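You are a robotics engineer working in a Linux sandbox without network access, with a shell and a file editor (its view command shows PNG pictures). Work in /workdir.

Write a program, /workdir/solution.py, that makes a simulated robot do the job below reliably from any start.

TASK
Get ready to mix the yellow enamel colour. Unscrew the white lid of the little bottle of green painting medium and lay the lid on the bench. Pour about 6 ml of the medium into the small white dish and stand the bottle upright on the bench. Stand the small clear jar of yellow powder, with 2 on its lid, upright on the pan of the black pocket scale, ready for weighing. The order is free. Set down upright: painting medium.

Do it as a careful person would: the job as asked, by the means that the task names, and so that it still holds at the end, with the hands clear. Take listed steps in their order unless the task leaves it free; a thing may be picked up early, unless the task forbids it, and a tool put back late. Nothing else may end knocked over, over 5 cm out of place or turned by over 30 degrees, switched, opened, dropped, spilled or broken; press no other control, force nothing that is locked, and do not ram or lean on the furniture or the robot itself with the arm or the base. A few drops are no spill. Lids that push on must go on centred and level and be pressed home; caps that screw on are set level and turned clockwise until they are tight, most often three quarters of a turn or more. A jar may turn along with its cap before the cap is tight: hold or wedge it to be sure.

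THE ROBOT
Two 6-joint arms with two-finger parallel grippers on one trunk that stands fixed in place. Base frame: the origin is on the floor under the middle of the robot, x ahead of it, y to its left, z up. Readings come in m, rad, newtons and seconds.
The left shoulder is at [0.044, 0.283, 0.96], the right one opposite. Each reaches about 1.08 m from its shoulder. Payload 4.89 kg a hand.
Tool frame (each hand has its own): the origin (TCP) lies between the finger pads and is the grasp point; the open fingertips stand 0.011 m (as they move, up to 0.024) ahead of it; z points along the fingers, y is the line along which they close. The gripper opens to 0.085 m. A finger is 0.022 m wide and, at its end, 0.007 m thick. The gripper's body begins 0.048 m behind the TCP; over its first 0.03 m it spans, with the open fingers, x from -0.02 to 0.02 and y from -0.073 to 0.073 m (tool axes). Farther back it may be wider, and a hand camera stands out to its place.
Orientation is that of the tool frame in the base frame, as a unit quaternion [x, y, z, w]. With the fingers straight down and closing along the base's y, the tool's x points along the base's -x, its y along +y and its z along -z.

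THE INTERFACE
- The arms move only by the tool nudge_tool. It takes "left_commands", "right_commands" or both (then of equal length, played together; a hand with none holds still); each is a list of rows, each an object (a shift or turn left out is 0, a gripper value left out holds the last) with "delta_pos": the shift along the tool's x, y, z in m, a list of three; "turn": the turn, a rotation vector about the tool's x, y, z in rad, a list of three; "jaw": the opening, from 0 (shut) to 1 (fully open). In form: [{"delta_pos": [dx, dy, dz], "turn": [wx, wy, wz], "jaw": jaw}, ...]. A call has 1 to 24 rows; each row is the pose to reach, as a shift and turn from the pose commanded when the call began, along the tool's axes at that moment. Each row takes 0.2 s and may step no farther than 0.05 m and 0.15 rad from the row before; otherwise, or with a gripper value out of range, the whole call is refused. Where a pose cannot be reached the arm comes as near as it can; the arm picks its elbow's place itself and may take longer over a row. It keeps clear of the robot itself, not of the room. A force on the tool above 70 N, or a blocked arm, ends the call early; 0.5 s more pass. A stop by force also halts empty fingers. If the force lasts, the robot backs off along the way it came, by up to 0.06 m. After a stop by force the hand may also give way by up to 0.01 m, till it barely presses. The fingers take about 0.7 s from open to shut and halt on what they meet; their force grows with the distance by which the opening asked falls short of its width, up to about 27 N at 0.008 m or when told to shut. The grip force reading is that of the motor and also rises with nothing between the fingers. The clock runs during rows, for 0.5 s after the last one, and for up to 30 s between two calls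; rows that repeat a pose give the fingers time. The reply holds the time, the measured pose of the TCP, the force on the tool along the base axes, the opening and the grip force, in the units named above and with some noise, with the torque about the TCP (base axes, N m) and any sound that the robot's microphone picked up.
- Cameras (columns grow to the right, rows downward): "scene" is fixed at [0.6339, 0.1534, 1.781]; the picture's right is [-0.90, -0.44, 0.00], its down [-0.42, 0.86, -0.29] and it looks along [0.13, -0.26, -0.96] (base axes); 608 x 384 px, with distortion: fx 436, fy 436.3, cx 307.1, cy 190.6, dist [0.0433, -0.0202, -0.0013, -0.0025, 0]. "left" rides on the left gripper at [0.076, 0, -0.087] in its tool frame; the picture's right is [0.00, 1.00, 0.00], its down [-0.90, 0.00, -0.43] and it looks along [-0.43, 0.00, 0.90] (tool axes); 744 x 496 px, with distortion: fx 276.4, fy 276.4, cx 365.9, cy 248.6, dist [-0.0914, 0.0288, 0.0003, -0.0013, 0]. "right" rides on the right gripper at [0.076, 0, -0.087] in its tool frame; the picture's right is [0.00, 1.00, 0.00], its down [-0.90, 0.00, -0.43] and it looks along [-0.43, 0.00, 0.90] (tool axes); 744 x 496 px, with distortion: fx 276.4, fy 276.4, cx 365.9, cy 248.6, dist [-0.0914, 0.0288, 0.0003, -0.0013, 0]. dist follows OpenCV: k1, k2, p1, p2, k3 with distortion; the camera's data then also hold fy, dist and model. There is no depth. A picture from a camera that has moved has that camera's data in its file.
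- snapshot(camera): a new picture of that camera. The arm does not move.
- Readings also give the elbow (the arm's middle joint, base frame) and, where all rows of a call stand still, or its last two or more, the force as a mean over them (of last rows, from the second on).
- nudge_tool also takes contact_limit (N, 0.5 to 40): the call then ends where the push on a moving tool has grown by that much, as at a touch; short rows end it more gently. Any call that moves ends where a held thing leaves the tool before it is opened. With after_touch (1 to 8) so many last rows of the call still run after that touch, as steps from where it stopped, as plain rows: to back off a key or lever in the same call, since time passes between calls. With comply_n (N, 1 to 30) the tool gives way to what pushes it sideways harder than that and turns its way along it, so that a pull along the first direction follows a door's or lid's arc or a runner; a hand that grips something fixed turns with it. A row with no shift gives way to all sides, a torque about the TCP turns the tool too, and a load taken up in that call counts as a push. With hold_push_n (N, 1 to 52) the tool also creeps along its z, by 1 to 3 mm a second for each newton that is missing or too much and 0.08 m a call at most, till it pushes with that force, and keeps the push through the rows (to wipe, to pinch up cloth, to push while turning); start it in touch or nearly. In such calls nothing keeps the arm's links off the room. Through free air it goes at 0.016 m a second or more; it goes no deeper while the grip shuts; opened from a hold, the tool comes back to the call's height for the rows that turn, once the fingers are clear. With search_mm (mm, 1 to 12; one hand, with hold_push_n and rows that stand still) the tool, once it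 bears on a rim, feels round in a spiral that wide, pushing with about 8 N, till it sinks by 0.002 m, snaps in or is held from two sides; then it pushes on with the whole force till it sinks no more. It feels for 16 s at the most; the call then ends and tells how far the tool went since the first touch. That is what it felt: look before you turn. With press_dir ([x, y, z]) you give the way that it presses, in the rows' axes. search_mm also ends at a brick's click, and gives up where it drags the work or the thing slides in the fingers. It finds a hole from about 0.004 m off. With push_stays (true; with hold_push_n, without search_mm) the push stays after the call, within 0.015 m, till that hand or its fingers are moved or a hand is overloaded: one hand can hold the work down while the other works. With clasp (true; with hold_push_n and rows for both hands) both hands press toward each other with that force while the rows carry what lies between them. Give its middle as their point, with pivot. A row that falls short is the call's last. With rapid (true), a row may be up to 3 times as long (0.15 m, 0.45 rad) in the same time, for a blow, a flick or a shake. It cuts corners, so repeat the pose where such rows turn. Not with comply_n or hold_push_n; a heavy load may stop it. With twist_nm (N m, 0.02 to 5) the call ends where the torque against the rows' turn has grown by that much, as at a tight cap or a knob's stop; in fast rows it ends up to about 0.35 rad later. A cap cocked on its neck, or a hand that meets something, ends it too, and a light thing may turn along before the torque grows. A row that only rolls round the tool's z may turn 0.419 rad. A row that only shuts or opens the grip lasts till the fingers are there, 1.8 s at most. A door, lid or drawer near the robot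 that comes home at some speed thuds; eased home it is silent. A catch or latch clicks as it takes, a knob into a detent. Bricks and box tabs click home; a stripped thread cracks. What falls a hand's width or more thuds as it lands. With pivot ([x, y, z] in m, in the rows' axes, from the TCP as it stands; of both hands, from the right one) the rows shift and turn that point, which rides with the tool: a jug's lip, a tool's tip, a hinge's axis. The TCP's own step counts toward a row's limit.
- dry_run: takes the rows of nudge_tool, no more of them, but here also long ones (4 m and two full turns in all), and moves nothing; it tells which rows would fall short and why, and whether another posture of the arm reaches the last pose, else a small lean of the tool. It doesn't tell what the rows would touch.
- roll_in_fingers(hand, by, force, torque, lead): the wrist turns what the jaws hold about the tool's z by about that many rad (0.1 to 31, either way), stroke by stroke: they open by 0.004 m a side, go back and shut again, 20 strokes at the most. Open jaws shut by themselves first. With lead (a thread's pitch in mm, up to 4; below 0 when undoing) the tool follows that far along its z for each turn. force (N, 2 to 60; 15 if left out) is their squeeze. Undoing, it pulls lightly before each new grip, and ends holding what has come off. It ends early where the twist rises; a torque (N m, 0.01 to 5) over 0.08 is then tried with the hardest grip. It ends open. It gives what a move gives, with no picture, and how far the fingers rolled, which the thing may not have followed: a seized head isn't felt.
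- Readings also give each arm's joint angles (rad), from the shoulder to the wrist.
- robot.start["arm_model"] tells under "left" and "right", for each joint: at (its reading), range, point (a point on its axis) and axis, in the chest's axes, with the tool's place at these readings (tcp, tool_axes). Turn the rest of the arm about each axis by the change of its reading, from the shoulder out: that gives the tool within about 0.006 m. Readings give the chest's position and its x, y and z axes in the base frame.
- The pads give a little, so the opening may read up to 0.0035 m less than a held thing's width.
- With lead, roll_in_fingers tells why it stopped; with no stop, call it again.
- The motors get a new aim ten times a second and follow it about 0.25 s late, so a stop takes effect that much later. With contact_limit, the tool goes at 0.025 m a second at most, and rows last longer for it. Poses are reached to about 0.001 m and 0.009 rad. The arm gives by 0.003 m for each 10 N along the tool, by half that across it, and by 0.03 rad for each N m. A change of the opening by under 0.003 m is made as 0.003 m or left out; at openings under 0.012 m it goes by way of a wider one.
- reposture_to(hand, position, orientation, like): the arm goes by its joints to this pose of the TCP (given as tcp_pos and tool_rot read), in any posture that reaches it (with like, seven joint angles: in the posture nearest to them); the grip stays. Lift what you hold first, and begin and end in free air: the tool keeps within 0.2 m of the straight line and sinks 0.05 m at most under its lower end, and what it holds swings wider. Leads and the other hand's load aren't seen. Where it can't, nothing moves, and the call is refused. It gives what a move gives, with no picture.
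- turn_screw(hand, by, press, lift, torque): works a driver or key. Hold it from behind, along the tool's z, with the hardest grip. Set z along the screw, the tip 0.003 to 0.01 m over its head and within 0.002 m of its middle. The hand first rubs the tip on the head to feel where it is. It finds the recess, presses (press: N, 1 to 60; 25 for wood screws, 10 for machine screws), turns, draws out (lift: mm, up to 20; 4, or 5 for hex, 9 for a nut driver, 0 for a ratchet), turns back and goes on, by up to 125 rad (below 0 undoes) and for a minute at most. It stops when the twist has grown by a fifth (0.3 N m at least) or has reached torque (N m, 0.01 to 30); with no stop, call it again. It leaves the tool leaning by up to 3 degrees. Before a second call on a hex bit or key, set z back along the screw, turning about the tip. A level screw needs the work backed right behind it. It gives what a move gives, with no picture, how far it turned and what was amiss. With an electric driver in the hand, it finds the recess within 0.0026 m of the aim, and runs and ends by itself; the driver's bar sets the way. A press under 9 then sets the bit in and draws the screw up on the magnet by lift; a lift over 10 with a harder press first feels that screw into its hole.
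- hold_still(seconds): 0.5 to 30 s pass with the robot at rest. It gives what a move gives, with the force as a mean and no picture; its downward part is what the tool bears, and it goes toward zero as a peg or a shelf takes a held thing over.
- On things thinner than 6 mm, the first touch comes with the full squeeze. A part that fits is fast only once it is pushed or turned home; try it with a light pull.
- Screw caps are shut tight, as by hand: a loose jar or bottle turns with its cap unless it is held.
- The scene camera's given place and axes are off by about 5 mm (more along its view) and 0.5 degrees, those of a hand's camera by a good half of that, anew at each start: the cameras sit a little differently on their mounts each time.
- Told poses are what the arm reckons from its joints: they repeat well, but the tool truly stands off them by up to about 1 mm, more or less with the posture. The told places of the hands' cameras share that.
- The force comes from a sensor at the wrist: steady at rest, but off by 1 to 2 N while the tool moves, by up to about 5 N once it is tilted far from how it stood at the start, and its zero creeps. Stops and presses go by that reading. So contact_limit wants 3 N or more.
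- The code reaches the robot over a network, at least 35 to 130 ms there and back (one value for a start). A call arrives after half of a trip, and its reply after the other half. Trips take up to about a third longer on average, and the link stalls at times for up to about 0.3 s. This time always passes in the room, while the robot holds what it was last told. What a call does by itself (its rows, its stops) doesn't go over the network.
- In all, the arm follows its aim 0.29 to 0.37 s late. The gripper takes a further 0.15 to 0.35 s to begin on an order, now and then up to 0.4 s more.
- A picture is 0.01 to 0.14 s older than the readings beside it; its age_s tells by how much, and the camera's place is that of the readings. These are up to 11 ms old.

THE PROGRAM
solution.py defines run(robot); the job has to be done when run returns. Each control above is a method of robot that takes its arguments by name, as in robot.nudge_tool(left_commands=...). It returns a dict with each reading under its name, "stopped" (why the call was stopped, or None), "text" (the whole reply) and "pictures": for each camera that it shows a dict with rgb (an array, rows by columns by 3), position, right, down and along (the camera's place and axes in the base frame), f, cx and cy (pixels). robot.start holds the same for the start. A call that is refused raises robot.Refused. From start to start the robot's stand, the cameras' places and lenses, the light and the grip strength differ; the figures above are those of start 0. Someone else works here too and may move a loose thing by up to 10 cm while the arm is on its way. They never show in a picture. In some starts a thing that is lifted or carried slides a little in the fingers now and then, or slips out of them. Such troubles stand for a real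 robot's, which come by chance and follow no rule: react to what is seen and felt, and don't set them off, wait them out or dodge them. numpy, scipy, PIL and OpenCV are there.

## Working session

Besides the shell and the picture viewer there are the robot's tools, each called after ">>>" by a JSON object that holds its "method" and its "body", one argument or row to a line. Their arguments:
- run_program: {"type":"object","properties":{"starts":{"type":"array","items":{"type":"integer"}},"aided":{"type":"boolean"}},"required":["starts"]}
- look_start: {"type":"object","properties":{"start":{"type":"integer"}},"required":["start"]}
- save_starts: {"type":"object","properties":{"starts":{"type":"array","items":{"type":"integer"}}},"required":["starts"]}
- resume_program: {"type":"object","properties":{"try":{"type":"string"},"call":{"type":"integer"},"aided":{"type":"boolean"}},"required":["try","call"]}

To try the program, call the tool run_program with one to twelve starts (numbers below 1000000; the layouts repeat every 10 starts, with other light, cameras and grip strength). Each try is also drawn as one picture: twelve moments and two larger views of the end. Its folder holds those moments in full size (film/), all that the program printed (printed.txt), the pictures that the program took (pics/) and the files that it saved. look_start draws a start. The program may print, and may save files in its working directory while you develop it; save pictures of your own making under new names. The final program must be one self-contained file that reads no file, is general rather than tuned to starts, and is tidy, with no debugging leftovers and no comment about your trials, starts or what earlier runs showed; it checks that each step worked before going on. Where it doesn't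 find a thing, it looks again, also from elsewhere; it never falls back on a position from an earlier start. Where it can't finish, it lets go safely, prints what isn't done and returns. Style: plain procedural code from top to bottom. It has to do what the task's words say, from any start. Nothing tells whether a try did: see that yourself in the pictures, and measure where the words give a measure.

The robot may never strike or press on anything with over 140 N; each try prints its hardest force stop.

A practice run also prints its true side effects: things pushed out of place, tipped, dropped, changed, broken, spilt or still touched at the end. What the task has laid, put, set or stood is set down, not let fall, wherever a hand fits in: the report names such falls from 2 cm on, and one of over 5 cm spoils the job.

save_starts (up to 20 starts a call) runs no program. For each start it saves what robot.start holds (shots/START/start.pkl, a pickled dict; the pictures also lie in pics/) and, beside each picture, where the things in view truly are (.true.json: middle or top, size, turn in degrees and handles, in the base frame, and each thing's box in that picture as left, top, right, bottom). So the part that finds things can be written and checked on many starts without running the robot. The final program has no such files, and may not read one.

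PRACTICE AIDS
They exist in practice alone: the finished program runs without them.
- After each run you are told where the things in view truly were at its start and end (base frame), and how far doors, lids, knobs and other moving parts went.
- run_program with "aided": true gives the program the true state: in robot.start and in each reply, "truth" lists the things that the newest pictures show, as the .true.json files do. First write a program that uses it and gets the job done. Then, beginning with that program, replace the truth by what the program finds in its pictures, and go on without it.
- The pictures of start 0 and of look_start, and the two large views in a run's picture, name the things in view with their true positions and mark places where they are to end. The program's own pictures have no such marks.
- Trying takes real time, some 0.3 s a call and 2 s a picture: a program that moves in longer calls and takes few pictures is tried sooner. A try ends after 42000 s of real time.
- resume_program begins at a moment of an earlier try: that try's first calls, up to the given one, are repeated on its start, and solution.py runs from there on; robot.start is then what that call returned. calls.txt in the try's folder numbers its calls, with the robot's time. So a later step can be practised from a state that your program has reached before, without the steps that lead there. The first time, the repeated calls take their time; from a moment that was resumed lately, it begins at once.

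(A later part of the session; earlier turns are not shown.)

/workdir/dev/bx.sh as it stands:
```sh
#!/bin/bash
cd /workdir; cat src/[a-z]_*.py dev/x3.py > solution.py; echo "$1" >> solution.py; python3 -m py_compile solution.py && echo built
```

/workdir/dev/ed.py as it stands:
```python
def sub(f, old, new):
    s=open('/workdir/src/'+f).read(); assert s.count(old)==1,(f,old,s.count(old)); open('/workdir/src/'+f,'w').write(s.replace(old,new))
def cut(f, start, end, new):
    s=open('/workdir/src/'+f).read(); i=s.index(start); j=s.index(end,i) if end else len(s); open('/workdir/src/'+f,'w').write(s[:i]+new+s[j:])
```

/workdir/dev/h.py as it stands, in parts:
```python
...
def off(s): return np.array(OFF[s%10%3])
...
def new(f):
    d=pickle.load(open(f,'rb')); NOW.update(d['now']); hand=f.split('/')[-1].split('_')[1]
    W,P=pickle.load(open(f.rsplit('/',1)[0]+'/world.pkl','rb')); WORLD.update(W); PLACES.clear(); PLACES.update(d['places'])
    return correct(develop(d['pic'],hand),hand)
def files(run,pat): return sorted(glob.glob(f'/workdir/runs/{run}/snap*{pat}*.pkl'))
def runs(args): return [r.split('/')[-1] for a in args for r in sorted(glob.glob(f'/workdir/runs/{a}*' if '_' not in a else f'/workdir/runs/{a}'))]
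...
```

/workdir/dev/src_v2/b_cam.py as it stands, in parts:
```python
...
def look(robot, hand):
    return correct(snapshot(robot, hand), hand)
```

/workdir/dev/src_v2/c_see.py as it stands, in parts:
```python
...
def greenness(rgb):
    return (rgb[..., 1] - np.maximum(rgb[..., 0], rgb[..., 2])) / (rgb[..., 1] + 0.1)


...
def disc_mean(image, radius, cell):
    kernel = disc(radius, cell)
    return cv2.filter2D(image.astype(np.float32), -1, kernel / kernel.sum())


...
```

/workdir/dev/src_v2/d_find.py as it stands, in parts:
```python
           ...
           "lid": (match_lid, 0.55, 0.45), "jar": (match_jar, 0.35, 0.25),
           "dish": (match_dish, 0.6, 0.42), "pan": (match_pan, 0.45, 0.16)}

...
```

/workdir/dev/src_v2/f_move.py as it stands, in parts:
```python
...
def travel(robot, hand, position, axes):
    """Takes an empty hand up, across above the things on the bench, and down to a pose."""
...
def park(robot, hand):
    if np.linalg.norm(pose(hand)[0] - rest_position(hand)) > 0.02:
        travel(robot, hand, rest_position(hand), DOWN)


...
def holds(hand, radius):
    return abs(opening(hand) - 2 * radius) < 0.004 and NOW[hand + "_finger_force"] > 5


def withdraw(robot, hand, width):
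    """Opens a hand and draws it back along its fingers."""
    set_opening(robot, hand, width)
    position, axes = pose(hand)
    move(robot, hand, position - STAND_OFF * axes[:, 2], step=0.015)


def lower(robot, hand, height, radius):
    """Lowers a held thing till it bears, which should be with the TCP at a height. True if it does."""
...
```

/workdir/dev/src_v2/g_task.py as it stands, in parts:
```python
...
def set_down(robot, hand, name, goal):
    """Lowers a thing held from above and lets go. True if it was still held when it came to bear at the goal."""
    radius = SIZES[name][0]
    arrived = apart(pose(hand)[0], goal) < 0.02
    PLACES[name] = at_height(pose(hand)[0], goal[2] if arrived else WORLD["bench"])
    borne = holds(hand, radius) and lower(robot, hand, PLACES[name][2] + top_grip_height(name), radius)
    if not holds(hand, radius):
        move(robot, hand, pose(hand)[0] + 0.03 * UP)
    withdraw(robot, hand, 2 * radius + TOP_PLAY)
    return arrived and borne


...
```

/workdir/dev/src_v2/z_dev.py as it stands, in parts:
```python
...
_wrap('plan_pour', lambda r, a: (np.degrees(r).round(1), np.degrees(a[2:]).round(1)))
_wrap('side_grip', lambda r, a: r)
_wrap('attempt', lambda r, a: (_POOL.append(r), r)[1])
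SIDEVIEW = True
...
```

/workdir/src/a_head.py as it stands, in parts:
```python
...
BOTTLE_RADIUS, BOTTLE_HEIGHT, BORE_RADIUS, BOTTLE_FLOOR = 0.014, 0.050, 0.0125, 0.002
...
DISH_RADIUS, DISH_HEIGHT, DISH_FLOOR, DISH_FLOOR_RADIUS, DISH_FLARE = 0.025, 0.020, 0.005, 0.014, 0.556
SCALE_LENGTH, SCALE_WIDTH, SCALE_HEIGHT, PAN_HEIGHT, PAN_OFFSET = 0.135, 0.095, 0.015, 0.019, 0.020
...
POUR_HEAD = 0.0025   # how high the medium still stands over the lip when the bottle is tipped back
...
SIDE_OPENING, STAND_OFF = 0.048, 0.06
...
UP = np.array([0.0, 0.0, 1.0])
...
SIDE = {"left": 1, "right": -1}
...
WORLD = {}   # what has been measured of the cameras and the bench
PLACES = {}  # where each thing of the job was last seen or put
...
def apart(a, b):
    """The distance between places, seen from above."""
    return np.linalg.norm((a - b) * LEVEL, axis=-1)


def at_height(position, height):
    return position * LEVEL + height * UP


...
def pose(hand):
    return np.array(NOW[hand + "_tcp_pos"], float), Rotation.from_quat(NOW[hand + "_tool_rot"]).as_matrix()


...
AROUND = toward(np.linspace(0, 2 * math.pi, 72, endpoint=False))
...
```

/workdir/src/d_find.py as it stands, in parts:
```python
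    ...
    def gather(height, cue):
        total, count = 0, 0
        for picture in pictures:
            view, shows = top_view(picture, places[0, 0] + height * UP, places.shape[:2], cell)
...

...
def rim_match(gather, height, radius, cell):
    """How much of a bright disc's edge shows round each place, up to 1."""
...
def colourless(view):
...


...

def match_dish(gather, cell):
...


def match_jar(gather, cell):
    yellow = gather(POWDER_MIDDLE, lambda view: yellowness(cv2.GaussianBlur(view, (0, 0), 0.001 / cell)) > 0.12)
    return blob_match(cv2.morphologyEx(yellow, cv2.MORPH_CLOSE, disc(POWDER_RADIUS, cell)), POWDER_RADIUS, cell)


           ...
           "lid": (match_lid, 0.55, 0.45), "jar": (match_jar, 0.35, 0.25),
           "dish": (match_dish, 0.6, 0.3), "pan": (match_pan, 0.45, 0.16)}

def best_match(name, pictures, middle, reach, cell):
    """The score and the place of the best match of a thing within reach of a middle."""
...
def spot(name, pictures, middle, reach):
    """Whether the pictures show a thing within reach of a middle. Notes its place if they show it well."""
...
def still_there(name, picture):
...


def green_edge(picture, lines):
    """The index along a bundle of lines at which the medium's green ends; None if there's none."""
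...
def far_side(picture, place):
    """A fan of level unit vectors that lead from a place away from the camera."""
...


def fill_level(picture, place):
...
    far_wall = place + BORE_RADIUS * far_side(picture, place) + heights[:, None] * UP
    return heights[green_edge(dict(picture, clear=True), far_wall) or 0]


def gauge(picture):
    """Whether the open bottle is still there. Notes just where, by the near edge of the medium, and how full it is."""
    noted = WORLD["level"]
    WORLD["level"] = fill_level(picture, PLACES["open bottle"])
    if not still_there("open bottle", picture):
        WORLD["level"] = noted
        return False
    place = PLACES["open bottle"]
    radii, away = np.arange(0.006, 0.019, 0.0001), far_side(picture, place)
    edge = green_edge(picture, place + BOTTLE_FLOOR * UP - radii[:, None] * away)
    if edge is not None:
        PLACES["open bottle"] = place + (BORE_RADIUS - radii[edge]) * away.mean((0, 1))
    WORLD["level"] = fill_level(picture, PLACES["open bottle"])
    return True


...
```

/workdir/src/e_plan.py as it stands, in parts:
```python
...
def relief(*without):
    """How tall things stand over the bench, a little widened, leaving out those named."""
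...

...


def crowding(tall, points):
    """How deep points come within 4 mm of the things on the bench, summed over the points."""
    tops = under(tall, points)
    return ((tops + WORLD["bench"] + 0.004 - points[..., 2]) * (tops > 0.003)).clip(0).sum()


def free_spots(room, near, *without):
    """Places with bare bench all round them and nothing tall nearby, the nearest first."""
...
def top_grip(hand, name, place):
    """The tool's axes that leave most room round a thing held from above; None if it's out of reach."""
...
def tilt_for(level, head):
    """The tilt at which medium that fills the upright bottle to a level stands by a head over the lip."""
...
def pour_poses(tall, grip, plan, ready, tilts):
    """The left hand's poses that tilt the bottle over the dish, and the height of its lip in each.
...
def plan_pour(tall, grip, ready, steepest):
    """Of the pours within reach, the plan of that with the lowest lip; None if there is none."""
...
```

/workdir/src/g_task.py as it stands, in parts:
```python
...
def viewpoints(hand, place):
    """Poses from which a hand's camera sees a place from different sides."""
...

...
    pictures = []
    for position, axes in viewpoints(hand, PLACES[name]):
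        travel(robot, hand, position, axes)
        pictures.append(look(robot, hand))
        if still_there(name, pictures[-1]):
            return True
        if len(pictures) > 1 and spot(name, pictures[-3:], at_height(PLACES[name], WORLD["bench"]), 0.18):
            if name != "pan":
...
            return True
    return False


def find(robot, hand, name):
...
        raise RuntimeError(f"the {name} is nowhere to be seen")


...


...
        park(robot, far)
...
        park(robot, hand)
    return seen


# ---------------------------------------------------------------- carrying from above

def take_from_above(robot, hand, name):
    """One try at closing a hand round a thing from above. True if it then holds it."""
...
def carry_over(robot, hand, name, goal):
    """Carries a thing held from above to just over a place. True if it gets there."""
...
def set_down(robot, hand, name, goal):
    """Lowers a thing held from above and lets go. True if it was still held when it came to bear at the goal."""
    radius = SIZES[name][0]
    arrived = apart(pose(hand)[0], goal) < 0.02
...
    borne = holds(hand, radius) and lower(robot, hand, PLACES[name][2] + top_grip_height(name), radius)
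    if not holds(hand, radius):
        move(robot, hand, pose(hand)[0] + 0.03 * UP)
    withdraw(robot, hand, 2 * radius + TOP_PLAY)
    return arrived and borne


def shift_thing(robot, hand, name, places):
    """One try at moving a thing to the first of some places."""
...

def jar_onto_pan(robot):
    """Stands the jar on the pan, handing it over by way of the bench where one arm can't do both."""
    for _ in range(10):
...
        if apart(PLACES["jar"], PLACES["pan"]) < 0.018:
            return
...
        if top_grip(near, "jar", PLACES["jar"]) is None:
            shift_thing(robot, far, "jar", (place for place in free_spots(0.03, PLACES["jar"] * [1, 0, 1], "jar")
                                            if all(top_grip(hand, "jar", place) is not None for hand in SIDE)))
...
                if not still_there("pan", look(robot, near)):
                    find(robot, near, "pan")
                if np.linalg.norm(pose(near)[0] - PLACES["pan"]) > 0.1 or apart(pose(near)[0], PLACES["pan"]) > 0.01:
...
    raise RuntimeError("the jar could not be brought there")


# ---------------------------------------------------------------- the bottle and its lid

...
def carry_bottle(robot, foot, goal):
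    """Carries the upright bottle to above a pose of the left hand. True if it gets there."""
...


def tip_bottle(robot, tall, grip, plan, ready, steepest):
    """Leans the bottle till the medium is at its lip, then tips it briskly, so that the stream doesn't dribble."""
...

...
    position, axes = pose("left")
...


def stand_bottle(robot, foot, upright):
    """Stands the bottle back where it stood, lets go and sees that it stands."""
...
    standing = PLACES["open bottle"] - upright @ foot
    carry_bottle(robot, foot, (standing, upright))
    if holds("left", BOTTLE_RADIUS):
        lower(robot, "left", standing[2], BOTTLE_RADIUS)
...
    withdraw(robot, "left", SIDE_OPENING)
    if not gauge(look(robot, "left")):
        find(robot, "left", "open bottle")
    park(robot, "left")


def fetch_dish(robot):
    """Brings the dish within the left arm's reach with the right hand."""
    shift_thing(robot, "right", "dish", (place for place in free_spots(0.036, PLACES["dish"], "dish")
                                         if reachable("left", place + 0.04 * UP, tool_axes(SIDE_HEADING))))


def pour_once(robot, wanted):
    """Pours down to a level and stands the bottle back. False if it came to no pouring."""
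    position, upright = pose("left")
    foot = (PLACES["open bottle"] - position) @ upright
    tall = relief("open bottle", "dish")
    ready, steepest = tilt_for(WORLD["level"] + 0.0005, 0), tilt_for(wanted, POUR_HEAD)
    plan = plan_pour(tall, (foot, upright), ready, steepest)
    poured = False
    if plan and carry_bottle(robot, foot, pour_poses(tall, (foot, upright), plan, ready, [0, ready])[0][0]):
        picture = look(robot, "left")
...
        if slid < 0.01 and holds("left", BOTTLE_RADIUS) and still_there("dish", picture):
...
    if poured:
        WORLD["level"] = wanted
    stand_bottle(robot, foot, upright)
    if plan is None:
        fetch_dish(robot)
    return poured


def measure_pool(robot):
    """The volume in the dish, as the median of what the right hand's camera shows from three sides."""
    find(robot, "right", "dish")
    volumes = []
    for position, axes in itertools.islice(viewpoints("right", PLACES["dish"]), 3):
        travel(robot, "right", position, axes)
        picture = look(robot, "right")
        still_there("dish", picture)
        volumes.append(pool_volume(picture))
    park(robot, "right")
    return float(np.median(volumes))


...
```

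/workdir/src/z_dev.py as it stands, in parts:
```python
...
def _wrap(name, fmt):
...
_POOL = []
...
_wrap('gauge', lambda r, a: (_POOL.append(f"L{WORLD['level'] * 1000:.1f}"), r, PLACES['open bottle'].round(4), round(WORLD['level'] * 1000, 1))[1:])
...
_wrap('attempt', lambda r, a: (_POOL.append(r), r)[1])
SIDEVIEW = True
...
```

View /workdir/pics/m.png

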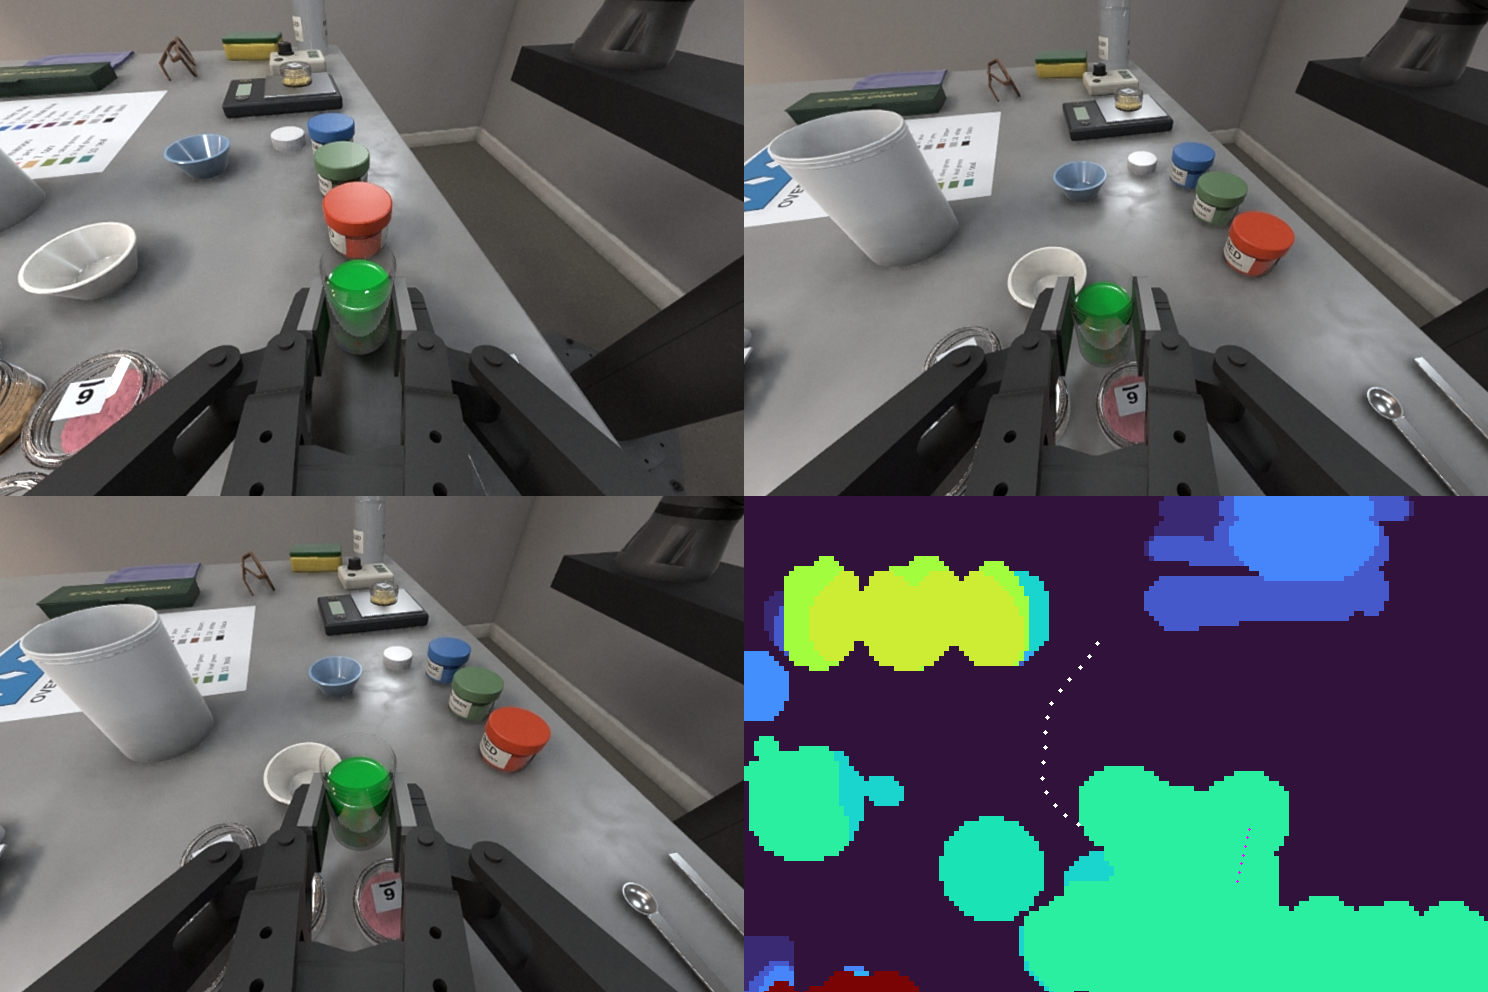

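```bash
cd /workdir; cat > /tmp/e.py <<'EOF'
exec(open('/workdir/dev/ed.py').read())
cut('d_find.py','def match_dish','def match_jar','''def match_dish(gather, cell):
    unlike = gather(DISH_HEIGHT, lambda view: ~colourless(view) & (greenness(view) < 0.1))
    return rim_match(gather, DISH_HEIGHT, DISH_RADIUS, cell) * (disc_mean(unlike, 0.8 * DISH_RADIUS, cell) < 0.3)


''')
sub('d_find.py','(match_dish, 0.6, 0.42)','(match_dish, 0.6, 0.3)')
cut('d_find.py','def fill_level','def gauge','''def fill_level(picture, place):
    """How high the medium in the open, upright bottle stands over a place; less than 0 if none shows."""
    heights = np.arange(-0.02, BOTTLE_HEIGHT, 0.0001)
    far_wall = place + BORE_RADIUS * far_side(picture, place) + heights[:, None] * UP
    return heights[green_edge(dict(picture, clear=True), far_wall) or 0]


''')
cut('g_task.py','def find(','# ---------------------------------------------------------------- carrying','''def search(robot, hand, name):
    """Looks for a thing where it was, then all round that place from one side after another. True if it is seen."""
    pictures = []
    for position, axes in viewpoints(hand, PLACES[name]):
        travel(robot, hand, position, axes)
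        pictures.append(look(robot, hand))
        if still_there(name, pictures[-1]):
            return True
        if len(pictures) > 1 and spot(name, pictures[-3:], at_height(PLACES[name], WORLD["bench"]), 0.18):
            if name != "pan":
                spot(name, pictures[-3:], ground(PLACES[name]), 0.02)
            return True
    return False


def find(robot, hand, name):
    if not search(robot, hand, name):
        raise RuntimeError(f"the {name} is nowhere to be seen")


def hands_for(name):
    """The hand on a thing's side, and the other one."""
    return ("left", "right") if PLACES[name][1] > 0 else ("right", "left")


def look_over(robot):
    """Looks for each thing again, since one may have been moved into another's way. Gives the names of those seen."""
    seen = set()
    for name in sorted(PLACES, key=lambda name: PLACES[name][1]):
        near, far = hands_for(name)
        park(robot, far)
        if search(robot, near, name):
            seen.add(name)
    for hand in SIDE:
        park(robot, hand)
    return seen


''')
sub('e_plan.py','''def crowding(''','''def ground(position):
    """The place beneath a position, on the pan or else on the bench."""
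    return at_height(position, WORLD["bench"] + PAN_HEIGHT * (apart(position, PLACES["pan"]) < SCALE_WIDTH / 2))


def crowding(''')
sub('g_task.py','''    PLACES[name] = at_height(pose(hand)[0], goal[2] if arrived else WORLD["bench"])
''','''    PLACES[name] = ground(pose(hand)[0])
''')
cut('g_task.py','def jar_onto_pan','# ---------------------------------------------------------------- the bottle and','''def jar_onto_pan(robot):
    """Stands the jar on the pan, handing it over by way of the bench where one arm can't do both."""
    for _ in range(10):
        if not {"jar", "pan"} <= look_over(robot):
            raise RuntimeError("the jar or the scale is nowhere to be seen")
        if apart(PLACES["jar"], PLACES["pan"]) < 0.018:
            return
        near, far = hands_for("pan")
        if top_grip(near, "jar", PLACES["jar"]) is None:
            shift_thing(robot, far, "jar", (place for place in free_spots(0.03, PLACES["jar"] * [1, 0, 1], "jar")
                                            if all(top_grip(hand, "jar", place) is not None for hand in SIDE)))
        elif take_from_above(robot, near, "jar"):
            if carry_over(robot, near, "jar", ground(PLACES["pan"])):
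                if not still_there("pan", look(robot, near)):
                    find(robot, near, "pan")
                if np.linalg.norm(pose(near)[0] - PLACES["pan"]) > 0.1 or apart(pose(near)[0], PLACES["pan"]) > 0.01:
                    carry_over(robot, near, "jar", ground(PLACES["pan"]))
            set_down(robot, near, "jar", ground(PLACES["pan"]))
    raise RuntimeError("the jar could not be brought there")


''')
cut('g_task.py','def stand_bottle','def fetch_dish','''def slide(picture, foot):
    """How far the upright bottle has slid down in the fingers: its medium seems to stand that much lower."""
    position, axes = pose("left")
    return np.clip(WORLD["level"] - fill_level(picture, position + axes @ foot), 0, 0.035)


def stand_bottle(robot, foot, upright):
    """Stands the bottle back where it stood, lets go and sees that it stands."""
    foot = foot - slide(look(robot, "left"), foot) * UP @ upright
    standing = PLACES["open bottle"] - upright @ foot
    carry_bottle(robot, foot, (standing, upright))
    if holds("left", BOTTLE_RADIUS):
        lower(robot, "left", standing[2], BOTTLE_RADIUS)
    PLACES["open bottle"] = ground(pose("left")[0] + pose("left")[1] @ foot)
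    withdraw(robot, "left", SIDE_OPENING)
    if not gauge(look(robot, "left")):
        find(robot, "left", "open bottle")
    park(robot, "left")


''')
cut('g_task.py','def pour_once','def measure_pool','''def pour_once(robot, wanted):
    """Pours down to a level and stands the bottle back. False if it came to no pouring."""
    position, upright = pose("left")
    foot = (PLACES["open bottle"] - position) @ upright
    tall = relief("open bottle", "dish")
    ready, steepest = tilt_for(WORLD["level"] + 0.0005, 0), tilt_for(wanted, POUR_HEAD)
    plan = plan_pour(tall, (foot, upright), ready, steepest)
    poured = False
    if plan and carry_bottle(robot, foot, pour_poses(tall, (foot, upright), plan, ready, [0, ready])[0][0]):
        picture = look(robot, "left")
        slid = slide(picture, foot)
        if slid < 0.01 and holds("left", BOTTLE_RADIUS) and still_there("dish", picture):
            poured = tip_bottle(robot, tall, (foot - slid * UP @ upright, upright), plan, ready, steepest)
    if poured:
        WORLD["level"] = wanted
    stand_bottle(robot, foot, upright)
    if plan is None:
        fetch_dish(robot)
    return poured


''')
sub('z_dev.py',"_wrap('side_grip', lambda r, a: r)\n","_wrap('slide', lambda r, a: (_POOL.append(f'S{r * 1000:.1f}'), f'{r * 1000:.1f}')[1])\n")
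EOF
python3 /tmp/e.py; cat > dev/v18.py <<'EOF'
exec(open('/workdir/dev/h.py').read())
for r in runs(sys.argv[1:]):
    out=[]
    for f in files(r,'pourdose-pouronce'):
        if 'standbottle' in f: continue
        p=new(f)
        if apart(pose('left')[0],PLACES['dish'])>0.1: continue
        s,q=best_match('dish',[p],PLACES['dish'],0.018,0.002); s,q=best_match('dish',[p],q,0.005,0.0005)
        false=max(best_match('dish',[p],PLACES['dish']+d,0.006,0.001)[0] for d in 0.03*AROUND[::9])
        out.append(f'{s:.2f}/{apart(q,PLACES["dish"])*1000:.1f} false {false:.2f}')
    ps=[new(f) for f in files(r,'lookround')]
    print(r,out,'survey',[round(float(best_match('dish',ps,np.array([*c,WORLD['bench']])+off(int(r.split('start')[1])),0.02,0.002)[0]),2) for c in ((0.75,-0.11),(0.725,-0.175))])
EOF
python3 dev/v18.py 025 026_start21
```

```text
025_start20 ['0.53/0.7 false 0.18'] survey [0.74, -0.0]
025_start21 ['0.60/0.7 false 0.22'] survey [0.75, -0.0]
025_start22 ['0.57/2.2 false 0.20'] survey [0.75, -0.0]
025_start23 ['0.61/2.0 false 0.14'] survey [0.75, -0.0]
025_start24 ['0.59/1.4 false 0.21'] survey [0.76, -0.0]
025_start25 ['0.64/1.4 false 0.29'] survey [0.74, -0.0]
026_start21 ['0.48/1.1 false 0.10', '0.46/0.5 false 0.14', '0.46/0.5 false 0.13', '0.48/0.0 false 0.12', '0.46/0.0 false 0.12'] survey [0.72, -0.0]
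```

```bash
cd /workdir; sed -i 's/(match_dish, 0.6, 0.3)/(match_dish, 0.6, 0.36)/' src/d_find.py; cat > dev/log.sh <<'EOF'
#!/bin/bash
# log.sh RUNPREFIX : short log
cd /workdir; for r in runs/$1*; do echo == $r; grep -v '^$' $r/printed.txt | grep -v "fill_level\|set_opening\|attempt True\|pool_volume\| OK .* 1 0\.0\| OK .* 12 0\.5\|survey>" | sed 's/np.float64//; s/array//g; s/painting medium //; s/  */ /g' | cut -c1-170; done
EOF
chmod +x dev/log.sh; dev/bx.sh 'MOVES={"jar":("left",[-0.07,0.05,0]),"bottle":("left",[0.04,-0.07,0]),"dish":("right",[0.06,0.02,0])}; UNDER=1.8'
```

```text
built
```

>>> {"method": "run_program", "body": {
  "starts": [20,21],
  "aided": true
}}

```text
start 20: the program ran to its end; ended at 633 s after 323 calls; force stops 0; side effects: none; picture: runs/027_start20/film.png
truly, at the start (base frame, m): painting medium bottle middle [0.75, 0.03, 0.825], turned -90.0 degrees; white mixing dish middle [0.85, -0.11, 0.81], turned -90.0 degrees; work bench top [0.93, 0.2, 0.8], turned -90.0 degrees; yellow powder jar middle [0.831, 0.167, 0.809], turned -90.0 degrees; scale pan top [0.735, -0.33, 0.819], turned -90.0 degrees; sky blue paint pot lid middle [0.715, -0.172, 0.827], turned -90.0 degrees; mixing spatula middle [0.668, 0.097, 0.804], turned -92.0 degrees; leaf green paint pot lid middle [0.715, -0.116, 0.827], turned -90.0 degrees; powder spoon middle [0.7, 0.101, 0.803], turned -86.0 degrees; sky blue paint pot middle [0.715, -0.172, 0.815], turned -90.0 degrees; red paint pot lid middle [0.715, -0.06, 0.827], turned -90.0 degrees; leaf green paint pot middle [0.715, -0.116, 0.815], turned -90.0 degrees; painting medium bottle lid middle [0.75, 0.03, 0.846], turned -90.0 degrees; red paint pot middle [0.715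, -0.06, 0.815], turned -90.0 degrees; pocket scale middle [0.755, -0.33, 0.809], turned -90.0 degrees; scale tare key middle [0.801, -0.298, 0.815], slid to -0.0 (shut 0.0, open 0.002)
truly, at the end (base frame, m): painting medium bottle middle [0.732, 0.0, 0.825], turned -92.0 degrees; white mixing dish middle [0.862, -0.073, 0.81], turned -120.0 degrees; work bench top [0.93, 0.2, 0.8], turned -90.0 degrees; yellow powder jar middle [0.732, -0.33, 0.828], turned -90.0 degrees; scale pan top [0.735, -0.33, 0.819], turned -90.0 degrees; distilled water bottle lid middle [0.695, -0.59, 0.93], turned -90.0 degrees; jar lid middle [0.732, -0.33, 0.834], turned -90.0 degrees; distilled water bottle middle [0.695, -0.59, 0.867], turned -90.0 degrees; firing timer middle [0.73, -0.47, 0.81], turned -90.0 degrees; timer dial middle [0.746, -0.481, 0.827], turned to 0.0 degrees (shut 0.0, open 300.0); timer start key middle [0.758, -0.446, 0.819], slid to -0.0 (shut 0.0, open 0.002); pocket scale middle [0.755, -0.33, 0.809], turned -90.0 degrees; sky blue paint pot lid middle [0.715, -0.172, 0.827], turned -90.0 degrees; scale power key middle [0.801, -0.362, 0.815], slid to -0.0 (shut 0.0, open 0.002); sky blue paint pot middle [0.715, -0.172, 0.815], turned -90.0 degrees
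truly, parts that move: scale tare key slides from 0 (shut) to 2 (open) mm: -0 at the start, -0 to -0 on the way, -0 at the end; scale power key slides from 0 (shut) to 2 (open) mm: -0 at the start, -0 to -0 on the way, -0 at the end; timer start key slides from 0 (shut) to 2 (open) mm: -0 at the start, -0 to -0 on the way, -0 at the end; timer dial turns from 0 (shut) to 300 (open) degrees: 0 at the start, 0 to 0 on the way, 0 at the end





































































































































































































































































































































































































































































































































































































































































































































































































































































































































































































































































































































































































































































































































































































































































































































































































































































































































































































































































































































































































































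



















































































































































































































































































































































































































 END 633.2 [True, True, True, 'L37.2', 'S0.0', 'S0.0', 'L27.9', 4.42, 4.75, 4.58, 'L27.7', 'S0.8', 'S0.0', 'L26.1', 5.1, 5.45, 5.45, True]

start 21: the program ran to its end; ended at 600 s after 297 calls; force stops 0; side effects: dish white was pushed out of place; picture: runs/027_start21/film.png
truly, at the start (base frame, m): painting medium bottle middle [0.65, 0.03, 0.825], turned -90.0 degrees; white mixing dish middle [0.75, -0.11, 0.81], turned -90.0 degrees; work bench top [0.83, 0.2, 0.8], turned -90.0 degrees; yellow powder jar middle [0.731, 0.167, 0.809], turned -90.0 degrees; scale pan top [0.635, -0.33, 0.819], turned -90.0 degrees; sky blue paint pot lid middle [0.615, -0.172, 0.827], turned -90.0 degrees; leaf green paint pot lid middle [0.615, -0.116, 0.827], turned -90.0 degrees; sky blue paint pot middle [0.615, -0.172, 0.815], turned -90.0 degrees; leaf green paint pot middle [0.615, -0.116, 0.815], turned -90.0 degrees; red paint pot lid middle [0.615, -0.06, 0.827], turned -90.0 degrees; mixing spatula middle [0.568, 0.097, 0.804], turned -92.0 degrees; red paint pot middle [0.615, -0.06, 0.815], turned -90.0 degrees; powder spoon middle [0.6, 0.101, 0.803], turned -86.0 degrees; pocket scale middle [0.655, -0.33, 0.809], turned -90.0 degrees; painting medium bottle lid middle [0.65, 0.03, 0.846], turned -90.0 degrees; scale tare key middle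 [0.701, -0.298, 0.815], slid to -0.0 (shut 0.0, open 0.002)
truly, at the end (base frame, m): painting medium bottle middle [0.634, 0.01, 0.825], turned -93.0 degrees; white mixing dish middle [0.771, -0.064, 0.81], turned -106.0 degrees; work bench top [0.83, 0.2, 0.8], turned -90.0 degrees; yellow powder jar middle [0.629, -0.331, 0.828], turned -80.0 degrees; scale pan top [0.635, -0.33, 0.819], turned -90.0 degrees; distilled water bottle lid middle [0.595, -0.59, 0.93], turned -90.0 degrees; jar lid middle [0.629, -0.331, 0.834], turned -80.0 degrees; distilled water bottle middle [0.595, -0.59, 0.867], turned -90.0 degrees; timer dial middle [0.646, -0.481, 0.827], turned to 0.0 degrees (shut 0.0, open 300.0); firing timer middle [0.63, -0.47, 0.81], turned -90.0 degrees; timer start key middle [0.658, -0.446, 0.819], slid to -0.0 (shut 0.0, open 0.002); pocket scale middle [0.655, -0.33, 0.809], turned -90.0 degrees; scale power key middle [0.701, -0.362, 0.815], slid to -0.0 (shut 0.0, open 0.002); sky blue paint pot lid middle [0.615, -0.172, 0.827], turned -90.0 degrees; scale tare key middle [0.701, -0.298, 0.815], slid to -0.0 (shut 0.0, open 0.002); clear flux jar lid middle [0.74, 0.515, 0.839], turned -90.0 degrees
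truly, parts that move: scale tare key slides from 0 (shut) to 2 (open) mm: -0 at the start, -0 to -0 on the way, -0 at the end; scale power key slides from 0 (shut) to 2 (open) mm: -0 at the start, -0 to -0 on the way, -0 at the end; timer start key slides from 0 (shut) to 2 (open) mm: -0 at the start, -0 to -0 on the way, -0 at the end; timer dial turns from 0 (shut) to 300 (open) degrees: 0 at the start, 0 to 0 on the way, 0 at the end





































































































































































































































































































































































































































































































































































































































































































































































































































































































































































































































































































































































































































































































































































































































































































































































































































































































































































































































































































































































































































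



















































































































































































































































































































































































































 END 599.7 [True, True, True, 'L36.7', 'S0.1', 'S0.0', 'L27.5', 4.75, 4.93, 4.75, 'L27.1', 'S0.0', 'S0.0', 'L24.7', 6.0, 6.37, 6.19, True]
```

```bash
cd /workdir; dev/log.sh 027
```

```text
== runs/027_start20
INJECT moved jar [0.83 0.1665 0.79884767] [0.7621 0.2161 0.79884767]
INJECT moved bottle [0.7495 0.03 0.79884767] [ 0.7877 -0.0356 0.79884767]
INJECT moved dish [ 0.8495 -0.11 0.79884767] [ 0.8612 -0.0724 0.79884767]
192.3 #20 dish NO 0.18 [ 0.869 -0.1145 0.7988] 1 0.015
196.5 #21 dish NO 0.20 [ 0.8425 -0.1255 0.7988] 1 0.015
196.5 #21 dish OK 0.87 [ 0.8615 -0.072 0.7988] 2 0.18
196.5 #21 dish OK 0.87 [ 0.8615 -0.072 0.7988] 2 0.02
206.4 #22 bottle NO 0.00 [0.733 0.026 0.7988] 1 0.01
210.8 #23 bottle NO 0.00 [0.733 0.026 0.7988] 1 0.01
210.8 #23 bottle OK 0.87 [ 0.7885 -0.0355 0.7988] 2 0.18
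210.8 #23 bottle OK 0.87 [ 0.7885 -0.0355 0.7988] 2 0.02
214.8 #24 jar NO 0.00 [0.8205 0.1685 0.7988] 1 0.011
219.2 #25 jar NO 0.00 [0.8255 0.1645 0.7988] 1 0.011
219.2 #25 jar OK 0.86 [0.7635 0.2165 0.7988] 2 0.18
219.2 #25 jar OK 0.86 [0.7635 0.2165 0.7988] 2 0.02
 TRUTH 347.1 open_bottle>take_bottle>shift_thing>carry_over | bottle lid [0.735 0. 0.858] tilt 0 yaw -90.0 ['left'] [-0.1 -0.1 13.3]
 TRUTH 441.6 open_bottle>unscrew>move | bottle lid [ 0.727 -0.029 0.868] tilt 0 yaw -52.0 ['right'] [-0.4 0.1 16.9]
481.0 gauge (True, ([7.332e-01, 3.000e-04, 7.988e-01]), (37.2))
486.2 plan_pour (([ -62.8, -102.8, -62.8]), ([44.5, 65.3]))
492.2 slide 0.0
503.9 slide 0.0
515.8 gauge (True, ([ 7.321e-01, -4.000e-04, 7.988e-01]), (27.9))
556.4 gauge (True, ([ 7.318e-01, -4.000e-04, 7.988e-01]), (27.7))
562.2 plan_pour (([ -63.1, -103.1, -57.1]), ([60.2, 66.3]))
569.6 slide 0.8
581.8 slide 0.0
593.8 gauge (True, ([ 7.304e-01, -3.000e-04, 7.988e-01]), (26.1))
 END 633.2 [True, True, True, 'L37.2', 'S0.0', 'S0.0', 'L27.9', 4.42, 4.75, 4.58, 'L27.7', 'S0.8', 'S0.0', 'L26.1', 5.1, 5.45, 5.45, True]
== runs/027_start21
INJECT moved jar [0.7315 0.1675 0.80106081] [0.6629 0.2158 0.80106081]
INJECT moved bottle [0.65 0.031 0.80106081] [ 0.689 -0.0362 0.80106081]
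INJECT moved dish [ 0.7495 -0.109 0.80106081] [ 0.7708 -0.0633 0.80106081]
194.2 #20 dish NO 0.20 [ 0.762 -0.117 0.8011] 1 0.015
198.9 #21 dish NO 0.20 [ 0.754 -0.115 0.8011] 1 0.015
198.9 #21 dish OK 0.91 [ 0.7705 -0.063 0.8011] 2 0.18
198.9 #21 dish OK 0.91 [ 0.7705 -0.063 0.8011] 2 0.02
208.2 #22 bottle NO 0.00 [0.6335 0.027 0.8011] 1 0.01
212.8 #23 bottle NO 0.00 [0.6335 0.027 0.8011] 1 0.01
212.8 #23 bottle OK 0.88 [ 0.689 -0.0345 0.8011] 2 0.18
212.8 #23 bottle OK 0.88 [ 0.689 -0.0345 0.8011] 2 0.02
217.2 #24 jar NO 0.00 [0.729 0.1655 0.8011] 1 0.011
221.7 #25 jar NO 0.00 [0.72 0.1665 0.8011] 1 0.011
221.7 #25 jar OK 0.87 [0.6645 0.2165 0.8011] 2 0.18
221.7 #25 jar OK 0.87 [0.6645 0.2165 0.8011] 2 0.02
 TRUTH 301.1 open_bottle>take_bottle>shift_thing>carry_over | bottle lid [0.636 0.009 0.859] tilt 0 yaw -90.0 ['left'] [-0.5 0.5 15.1]
 TRUTH 399.4 open_bottle>unscrew>move | bottle lid [ 0.629 -0.02 0.868] tilt 0 yaw -51.0 ['right'] [ 0.8 0.5 19.5]
442.4 gauge (True, ([0.6349, 0.0101, 0.8011]), (36.7))
448.9 plan_pour (([ -53.2, -103.2, -53.2]), ([45.7, 65.8]))
455.1 slide 0.1
 TRUTH 461.8 pour_dose>pour_once>tip_bottle | bottle [ 0.748 -0.033 0.834] tilt 50 yaw -36.0 ['left'] [ 1.8 -0.4 15.1]
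467.1 slide 0.0
481.6 gauge (True, ([0.6338, 0.0113, 0.8011]), (27.5))
522.9 gauge (True, ([0.6338, 0.0112, 0.8011]), (27.1))
528.3 plan_pour (([ -53., -103., -53.]), ([60.8, 66.7]))
534.6 slide 0.0
547.0 slide 0.0
 TRUTH 551.5 pour_dose>pour_once>stand_bottle>carry_bottle | bottle [0.634 0.011 0.839] tilt 1 yaw -92.0 ['left'] [ 2. -0.6 13.1]
559.8 gauge (True, ([0.6332, 0.0113, 0.8011]), (24.7))
 END 599.7 [True, True, True, 'L36.7', 'S0.1', 'S0.0', 'L27.5', 4.75, 4.93, 4.75, 'L27.1', 'S0.0', 'S0.0', 'L24.7', 6.0, 6.37, 6.19, True]
```

```bash
cd /workdir; python3 dev/v13.py 027 | cut -c1-110; dev/bx.sh 'DROPS={"jar":[0.4,0.93],"lid":[0.6],"open bottle":[0.6]}'
```

```text
027_start20 [[2.4, 36.5, 24.5], [2.6, 25.5, 24.2]] poured 5.4 [5.45 5.82 4.75] ['37.2', '37.5', '27.6', '28.4'
027_start21 [[0.4, 35.7, 25.1], [0.9, 21.5, 24.8]] poured 6.99 [6.   6.19 6.19] ['36.7', '36.6', '26.2', '26.3
built
```

View /workdir/pics/m.png

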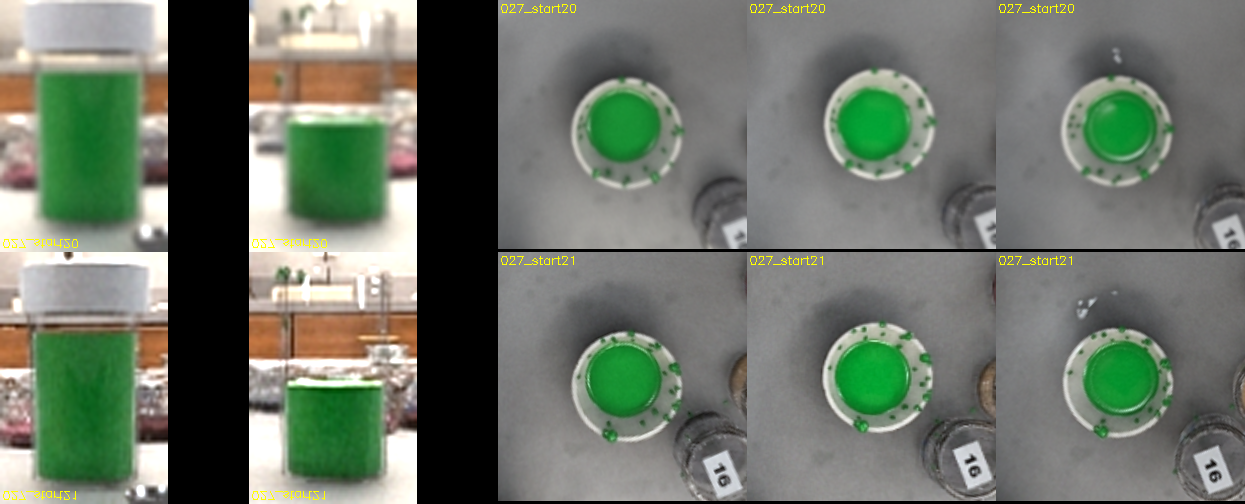

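>>> {"method": "run_program", "body": {
  "starts": [24],
  "aided": true
}}

```text
start 24: the program ran to its end; ended at 565 s after 311 calls; force stops 0; side effects: none; picture: runs/028_start24/film.png
truly, at the start (base frame, m): painting medium bottle middle [0.65, 0.03, 0.825], turned -90.0 degrees; white mixing dish middle [0.75, -0.11, 0.81], turned -90.0 degrees; work bench top [0.83, 0.2, 0.8], turned -90.0 degrees; yellow powder jar middle [0.731, 0.167, 0.809], turned -90.0 degrees; scale pan top [0.635, -0.33, 0.819], turned -90.0 degrees; sky blue paint pot lid middle [0.615, -0.172, 0.827], turned -90.0 degrees; leaf green paint pot lid middle [0.615, -0.116, 0.827], turned -90.0 degrees; sky blue paint pot middle [0.615, -0.172, 0.815], turned -90.0 degrees; leaf green paint pot middle [0.615, -0.116, 0.815], turned -90.0 degrees; red paint pot lid middle [0.615, -0.06, 0.827], turned -90.0 degrees; mixing spatula middle [0.568, 0.097, 0.804], turned -92.0 degrees; powder spoon middle [0.6, 0.101, 0.803], turned -86.0 degrees; pocket scale middle [0.655, -0.33, 0.809], turned -90.0 degrees; red paint pot middle [0.615, -0.06, 0.815], turned -90.0 degrees; scale tare key middle [0.701, -0.298, 0.815], slid to -0.0 (shut 0.0, open 0.002); painting medium bottle lid middle [0.65, 0.03, 0.846], turned -90.0 degrees
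truly, at the end (base frame, m): painting medium bottle middle [0.651, 0.03, 0.825], turned -85.0 degrees; white mixing dish middle [0.75, -0.11, 0.81], turned -90.0 degrees; work bench top [0.83, 0.2, 0.8], turned -90.0 degrees; yellow powder jar middle [0.641, -0.331, 0.828], turned -3.0 degrees; scale pan top [0.635, -0.338, 0.819], turned -89.0 degrees; distilled water bottle lid middle [0.595, -0.59, 0.93], turned -90.0 degrees; jar lid middle [0.641, -0.331, 0.834], turned -3.0 degrees; distilled water bottle middle [0.595, -0.59, 0.867], turned -90.0 degrees; timer dial middle [0.646, -0.481, 0.827], turned to 0.0 degrees (shut 0.0, open 300.0); firing timer middle [0.63, -0.47, 0.81], turned -90.0 degrees; timer start key middle [0.658, -0.446, 0.819], slid to -0.0 (shut 0.0, open 0.002); pocket scale middle [0.655, -0.338, 0.809], turned -89.0 degrees; scale power key middle [0.701, -0.369, 0.815], slid to -0.0 (shut 0.0, open 0.002); scale tare key middle [0.701, -0.305, 0.815], slid to -0.0 (shut 0.0, open 0.002); sky blue paint pot lid middle [0.615, -0.172, 0.827], turned -90.0 degrees; clear flux jar lid middle [0.74, 0.515, 0.839], turned -90.0 degrees
truly, parts that move: scale tare key slides from 0 (shut) to 2 (open) mm: -0 at the start, -0 to -0 on the way, -0 at the end; scale power key slides from 0 (shut) to 2 (open) mm: -0 at the start, -0 to -0 on the way, -0 at the end; timer start key slides from 0 (shut) to 2 (open) mm: -0 at the start, -0 to -0 on the way, -0 at the end; timer dial turns from 0 (shut) to 300 (open) degrees: 0 at the start, 0 to 0 on the way, 0 at the end

































































































































































































































































































































































































































































































































































































































































































































































































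
































































































































































































































































































































































































































































































































































































































































































































































































































































































































































































































































































































































































































































































































































































































































































































































































































































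 END 565.2 [True, True, True, 'L36.8', 'S26.8', 'L36.9', 0.0, 0.0, 0.0, 'L37.0', 'S0.4', 'S0.0', 'L23.7', 6.56, 6.56, 6.76, True]
```

```bash
cd /workdir; dev/log.sh 028; dev/bx.sh 'DROPS={"lid":[0.05]}; MOVES={"dish":("right",[0.04,-0.09,0])}'
```

```text
== runs/028_start24
INJECT drop jar [0.6966 0.0104 0.8626]
 opening 0.0
INJECT drop jar [ 0.6331 -0.2874 0.8572]
 opening 0.0
 STOP 196.8 jar_onto_pan>set_down>move stopped in row 1 (right hand): the held thing left the tool; the commanded pose is now the measured one
 TRUTH 196.8 jar_onto_pan>set_down>move | yellow powder jar [ 0.639 -0.275 0.817] tilt 31 yaw -91.0 [] 
205.7 #26 jar NO 0.60 [ 0.633 -0.2731 0.8189] 1 0.011
210.0 #27 jar NO 0.59 [ 0.6355 -0.2736 0.8189] 1 0.011
210.0 #27 jar OK 0.61 [ 0.64 -0.2691 0.7999] 2 0.18
210.0 #27 jar OK 0.61 [ 0.64 -0.2691 0.7999] 2 0.02
 TRUTH 212.9 jar_onto_pan>look_over>search>travel | pink powder jar [0.728 0.016 0.809] tilt 0 yaw -89.0 [] 
 TRUTH 364.2 open_bottle>unscrew>move | bottle lid [ 0.648 -0.001 0.867] tilt 1 yaw -46.0 ['right'] [ 1.5 0.1 19.1]
INJECT drop lid [ 0.6692 -0.1035 0.8441]
 opening 0.0
 TRUTH 372.6 open_bottle>set_down>move | bottle lid [ 0.668 -0.098 0.805] tilt 0 yaw -108.0 [] 
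380.7 #39 bottle NO -0.00 [0.634 0.027 0.7999] 1 0.01
431.3 gauge (True, ([0.6498, 0.0305, 0.7999]), (36.8))
436.1 plan_pour (([-95.1, -95.1, -95.1]), ([45.5, 69.1]))
INJECT drop open bottle [ 0.695 -0.0142 0.852 ]
 opening 0.0276
443.7 slide 26.8
454.4 gauge (True, ([0.6512, 0.03 , 0.7999]), (36.9))
493.2 gauge (True, ([0.651 , 0.03 , 0.7999]), (37.0))
498.6 plan_pour (([-95.1, -95.1, -95.1]), ([45. , 69.1]))
505.2 slide 0.4
514.3 slide 0.0
527.4 gauge (True, ([0.6515, 0.0311, 0.7999]), (23.7))
 END 565.2 [True, True, True, 'L36.8', 'S26.8', 'L36.9', 0.0, 0.0, 0.0, 'L37.0', 'S0.4', 'S0.0', 'L23.7', 6.56, 6.56, 6.76, True]
built
```

>>> {"method": "run_program", "body": {
  "starts": [23],
  "aided": true
}}

```text
start 23: the program ran to its end; ended at 475 s after 242 calls; force stops 0; side effects: none; picture: runs/029_start23/film.png
truly, at the start (base frame, m): painting medium bottle middle [0.75, 0.03, 0.825], turned -90.0 degrees; white mixing dish middle [0.85, -0.11, 0.81], turned -90.0 degrees; work bench top [0.93, 0.2, 0.8], turned -90.0 degrees; yellow powder jar middle [0.831, 0.167, 0.809], turned -90.0 degrees; scale pan top [0.735, -0.33, 0.819], turned -90.0 degrees; sky blue paint pot lid middle [0.715, -0.172, 0.827], turned -90.0 degrees; leaf green paint pot lid middle [0.715, -0.116, 0.827], turned -90.0 degrees; sky blue paint pot middle [0.715, -0.172, 0.815], turned -90.0 degrees; leaf green paint pot middle [0.715, -0.116, 0.815], turned -90.0 degrees; red paint pot lid middle [0.715, -0.06, 0.827], turned -90.0 degrees; pocket scale middle [0.755, -0.33, 0.809], turned -90.0 degrees; red paint pot middle [0.715, -0.06, 0.815], turned -90.0 degrees; scale tare key middle [0.801, -0.298, 0.815], slid to -0.0 (shut 0.0,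 open 0.002); blue mixing dish middle [0.825, -0.175, 0.81], turned -90.0 degrees; scale power key middle [0.801, -0.362, 0.815], slid to -0.0 (shut 0.0, open 0.002); painting medium bottle lid middle [0.75, 0.03, 0.846], turned -90.0 degrees
truly, at the end (base frame, m): painting medium bottle middle [0.751, 0.03, 0.825], turned -89.0 degrees; white mixing dish middle [0.842, -0.043, 0.81], turned -90.0 degrees; work bench top [0.93, 0.2, 0.8], turned -90.0 degrees; yellow powder jar middle [0.73, -0.331, 0.828], turned -90.0 degrees; scale pan top [0.735, -0.33, 0.819], turned -90.0 degrees; distilled water bottle lid middle [0.695, -0.59, 0.93], turned -90.0 degrees; jar lid middle [0.73, -0.331, 0.834], turned -90.0 degrees; distilled water bottle middle [0.695, -0.59, 0.867], turned -90.0 degrees; firing timer middle [0.73, -0.47, 0.81], turned -90.0 degrees; timer dial middle [0.746, -0.481, 0.827], turned to 0.0 degrees (shut 0.0, open 300.0); timer start key middle [0.758, -0.446, 0.819], slid to -0.0 (shut 0.0, open 0.002); pocket scale middle [0.755, -0.33, 0.809], turned -90.0 degrees; sky blue paint pot lid middle [0.715, -0.172, 0.827], turned -90.0 degrees; scale power key middle [0.801, -0.362, 0.815], slid to -0.0 (shut 0.0, open 0.002); sky blue paint pot middle [0.715, -0.172, 0.815], turned -90.0 degrees
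truly, parts that move: scale tare key slides from 0 (shut) to 2 (open) mm: -0 at the start, -0 to -0 on the way, -0 at the end; scale power key slides from 0 (shut) to 2 (open) mm: -0 at the start, -0 to -0 on the way, -0 at the end; timer start key slides from 0 (shut) to 2 (open) mm: -0 at the start, -0 to -0 on the way, -0 at the end; timer dial turns from 0 (shut) to 300 (open) degrees: 0 at the start, 0 to 0 on the way, 0 at the end





































































































































































































































































































































































































































































































































































































































































































































































































































































































































































































































































































































































































































































































































































































































































































































































































































































































































































































































































































































































































































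









































































































































































































































































































































































































































































 END 474.8 [True, True, True, 'L36.9', 'S0.3', 'S0.0', 'L24.2', 6.0, 6.0, 6.0, True]
```

```bash
cd /workdir; dev/log.sh 029
```

```text
== runs/029_start23
111.0 #14 dish NO 0.19 [ 0.8705 -0.1095 0.8007] 1 0.015
INJECT moved dish [ 0.85 -0.11 0.80072574] [ 0.85 -0.11 0.80072574]
124.2 #16 dish NO 0.15 [ 0.858 -0.0945 0.8007] 1 0.015
128.6 #17 dish NO 0.17 [ 0.854 -0.108 0.8007] 1 0.015
128.6 #17 dish OK 0.91 [ 0.842 -0.0435 0.8007] 2 0.18
128.6 #17 dish OK 0.91 [ 0.842 -0.0435 0.8007] 2 0.02
 TRUTH 352.1 open_bottle>unscrew>move | bottle lid [0.748 0. 0.867] tilt 0 yaw -51.0 ['right'] [ 1. 0.1 20. ]
INJECT drop lid [0.7475 0.0013 0.8888]
 opening 0.0
366.1 #35 bottle NO -0.00 [0.7335 0.0265 0.8007] 1 0.01
370.3 #36 lid NO 0.91 [ 0.7449 -0.0096 0.8007] 1 0.01
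374.7 #37 lid NO 0.92 [ 0.7454 -0.0096 0.8007] 1 0.01
374.7 #37 lid OK 0.92 [ 0.7454 -0.0096 0.8007] 2 0.18
374.7 #37 lid OK 0.92 [ 0.7454 -0.0096 0.8007] 2 0.02
401.1 gauge (True, ([0.7507, 0.0299, 0.8007]), (36.9))
406.2 plan_pour (([-35.2, -95.2, -35.2]), ([45.2, 69. ]))
411.1 slide 0.3
423.3 slide 0.0
434.6 gauge (True, ([0.7508, 0.0298, 0.8007]), (24.2))
 END 474.8 [True, True, True, 'L36.9', 'S0.3', 'S0.0', 'L24.2', 6.0, 6.0, 6.0, True]
```

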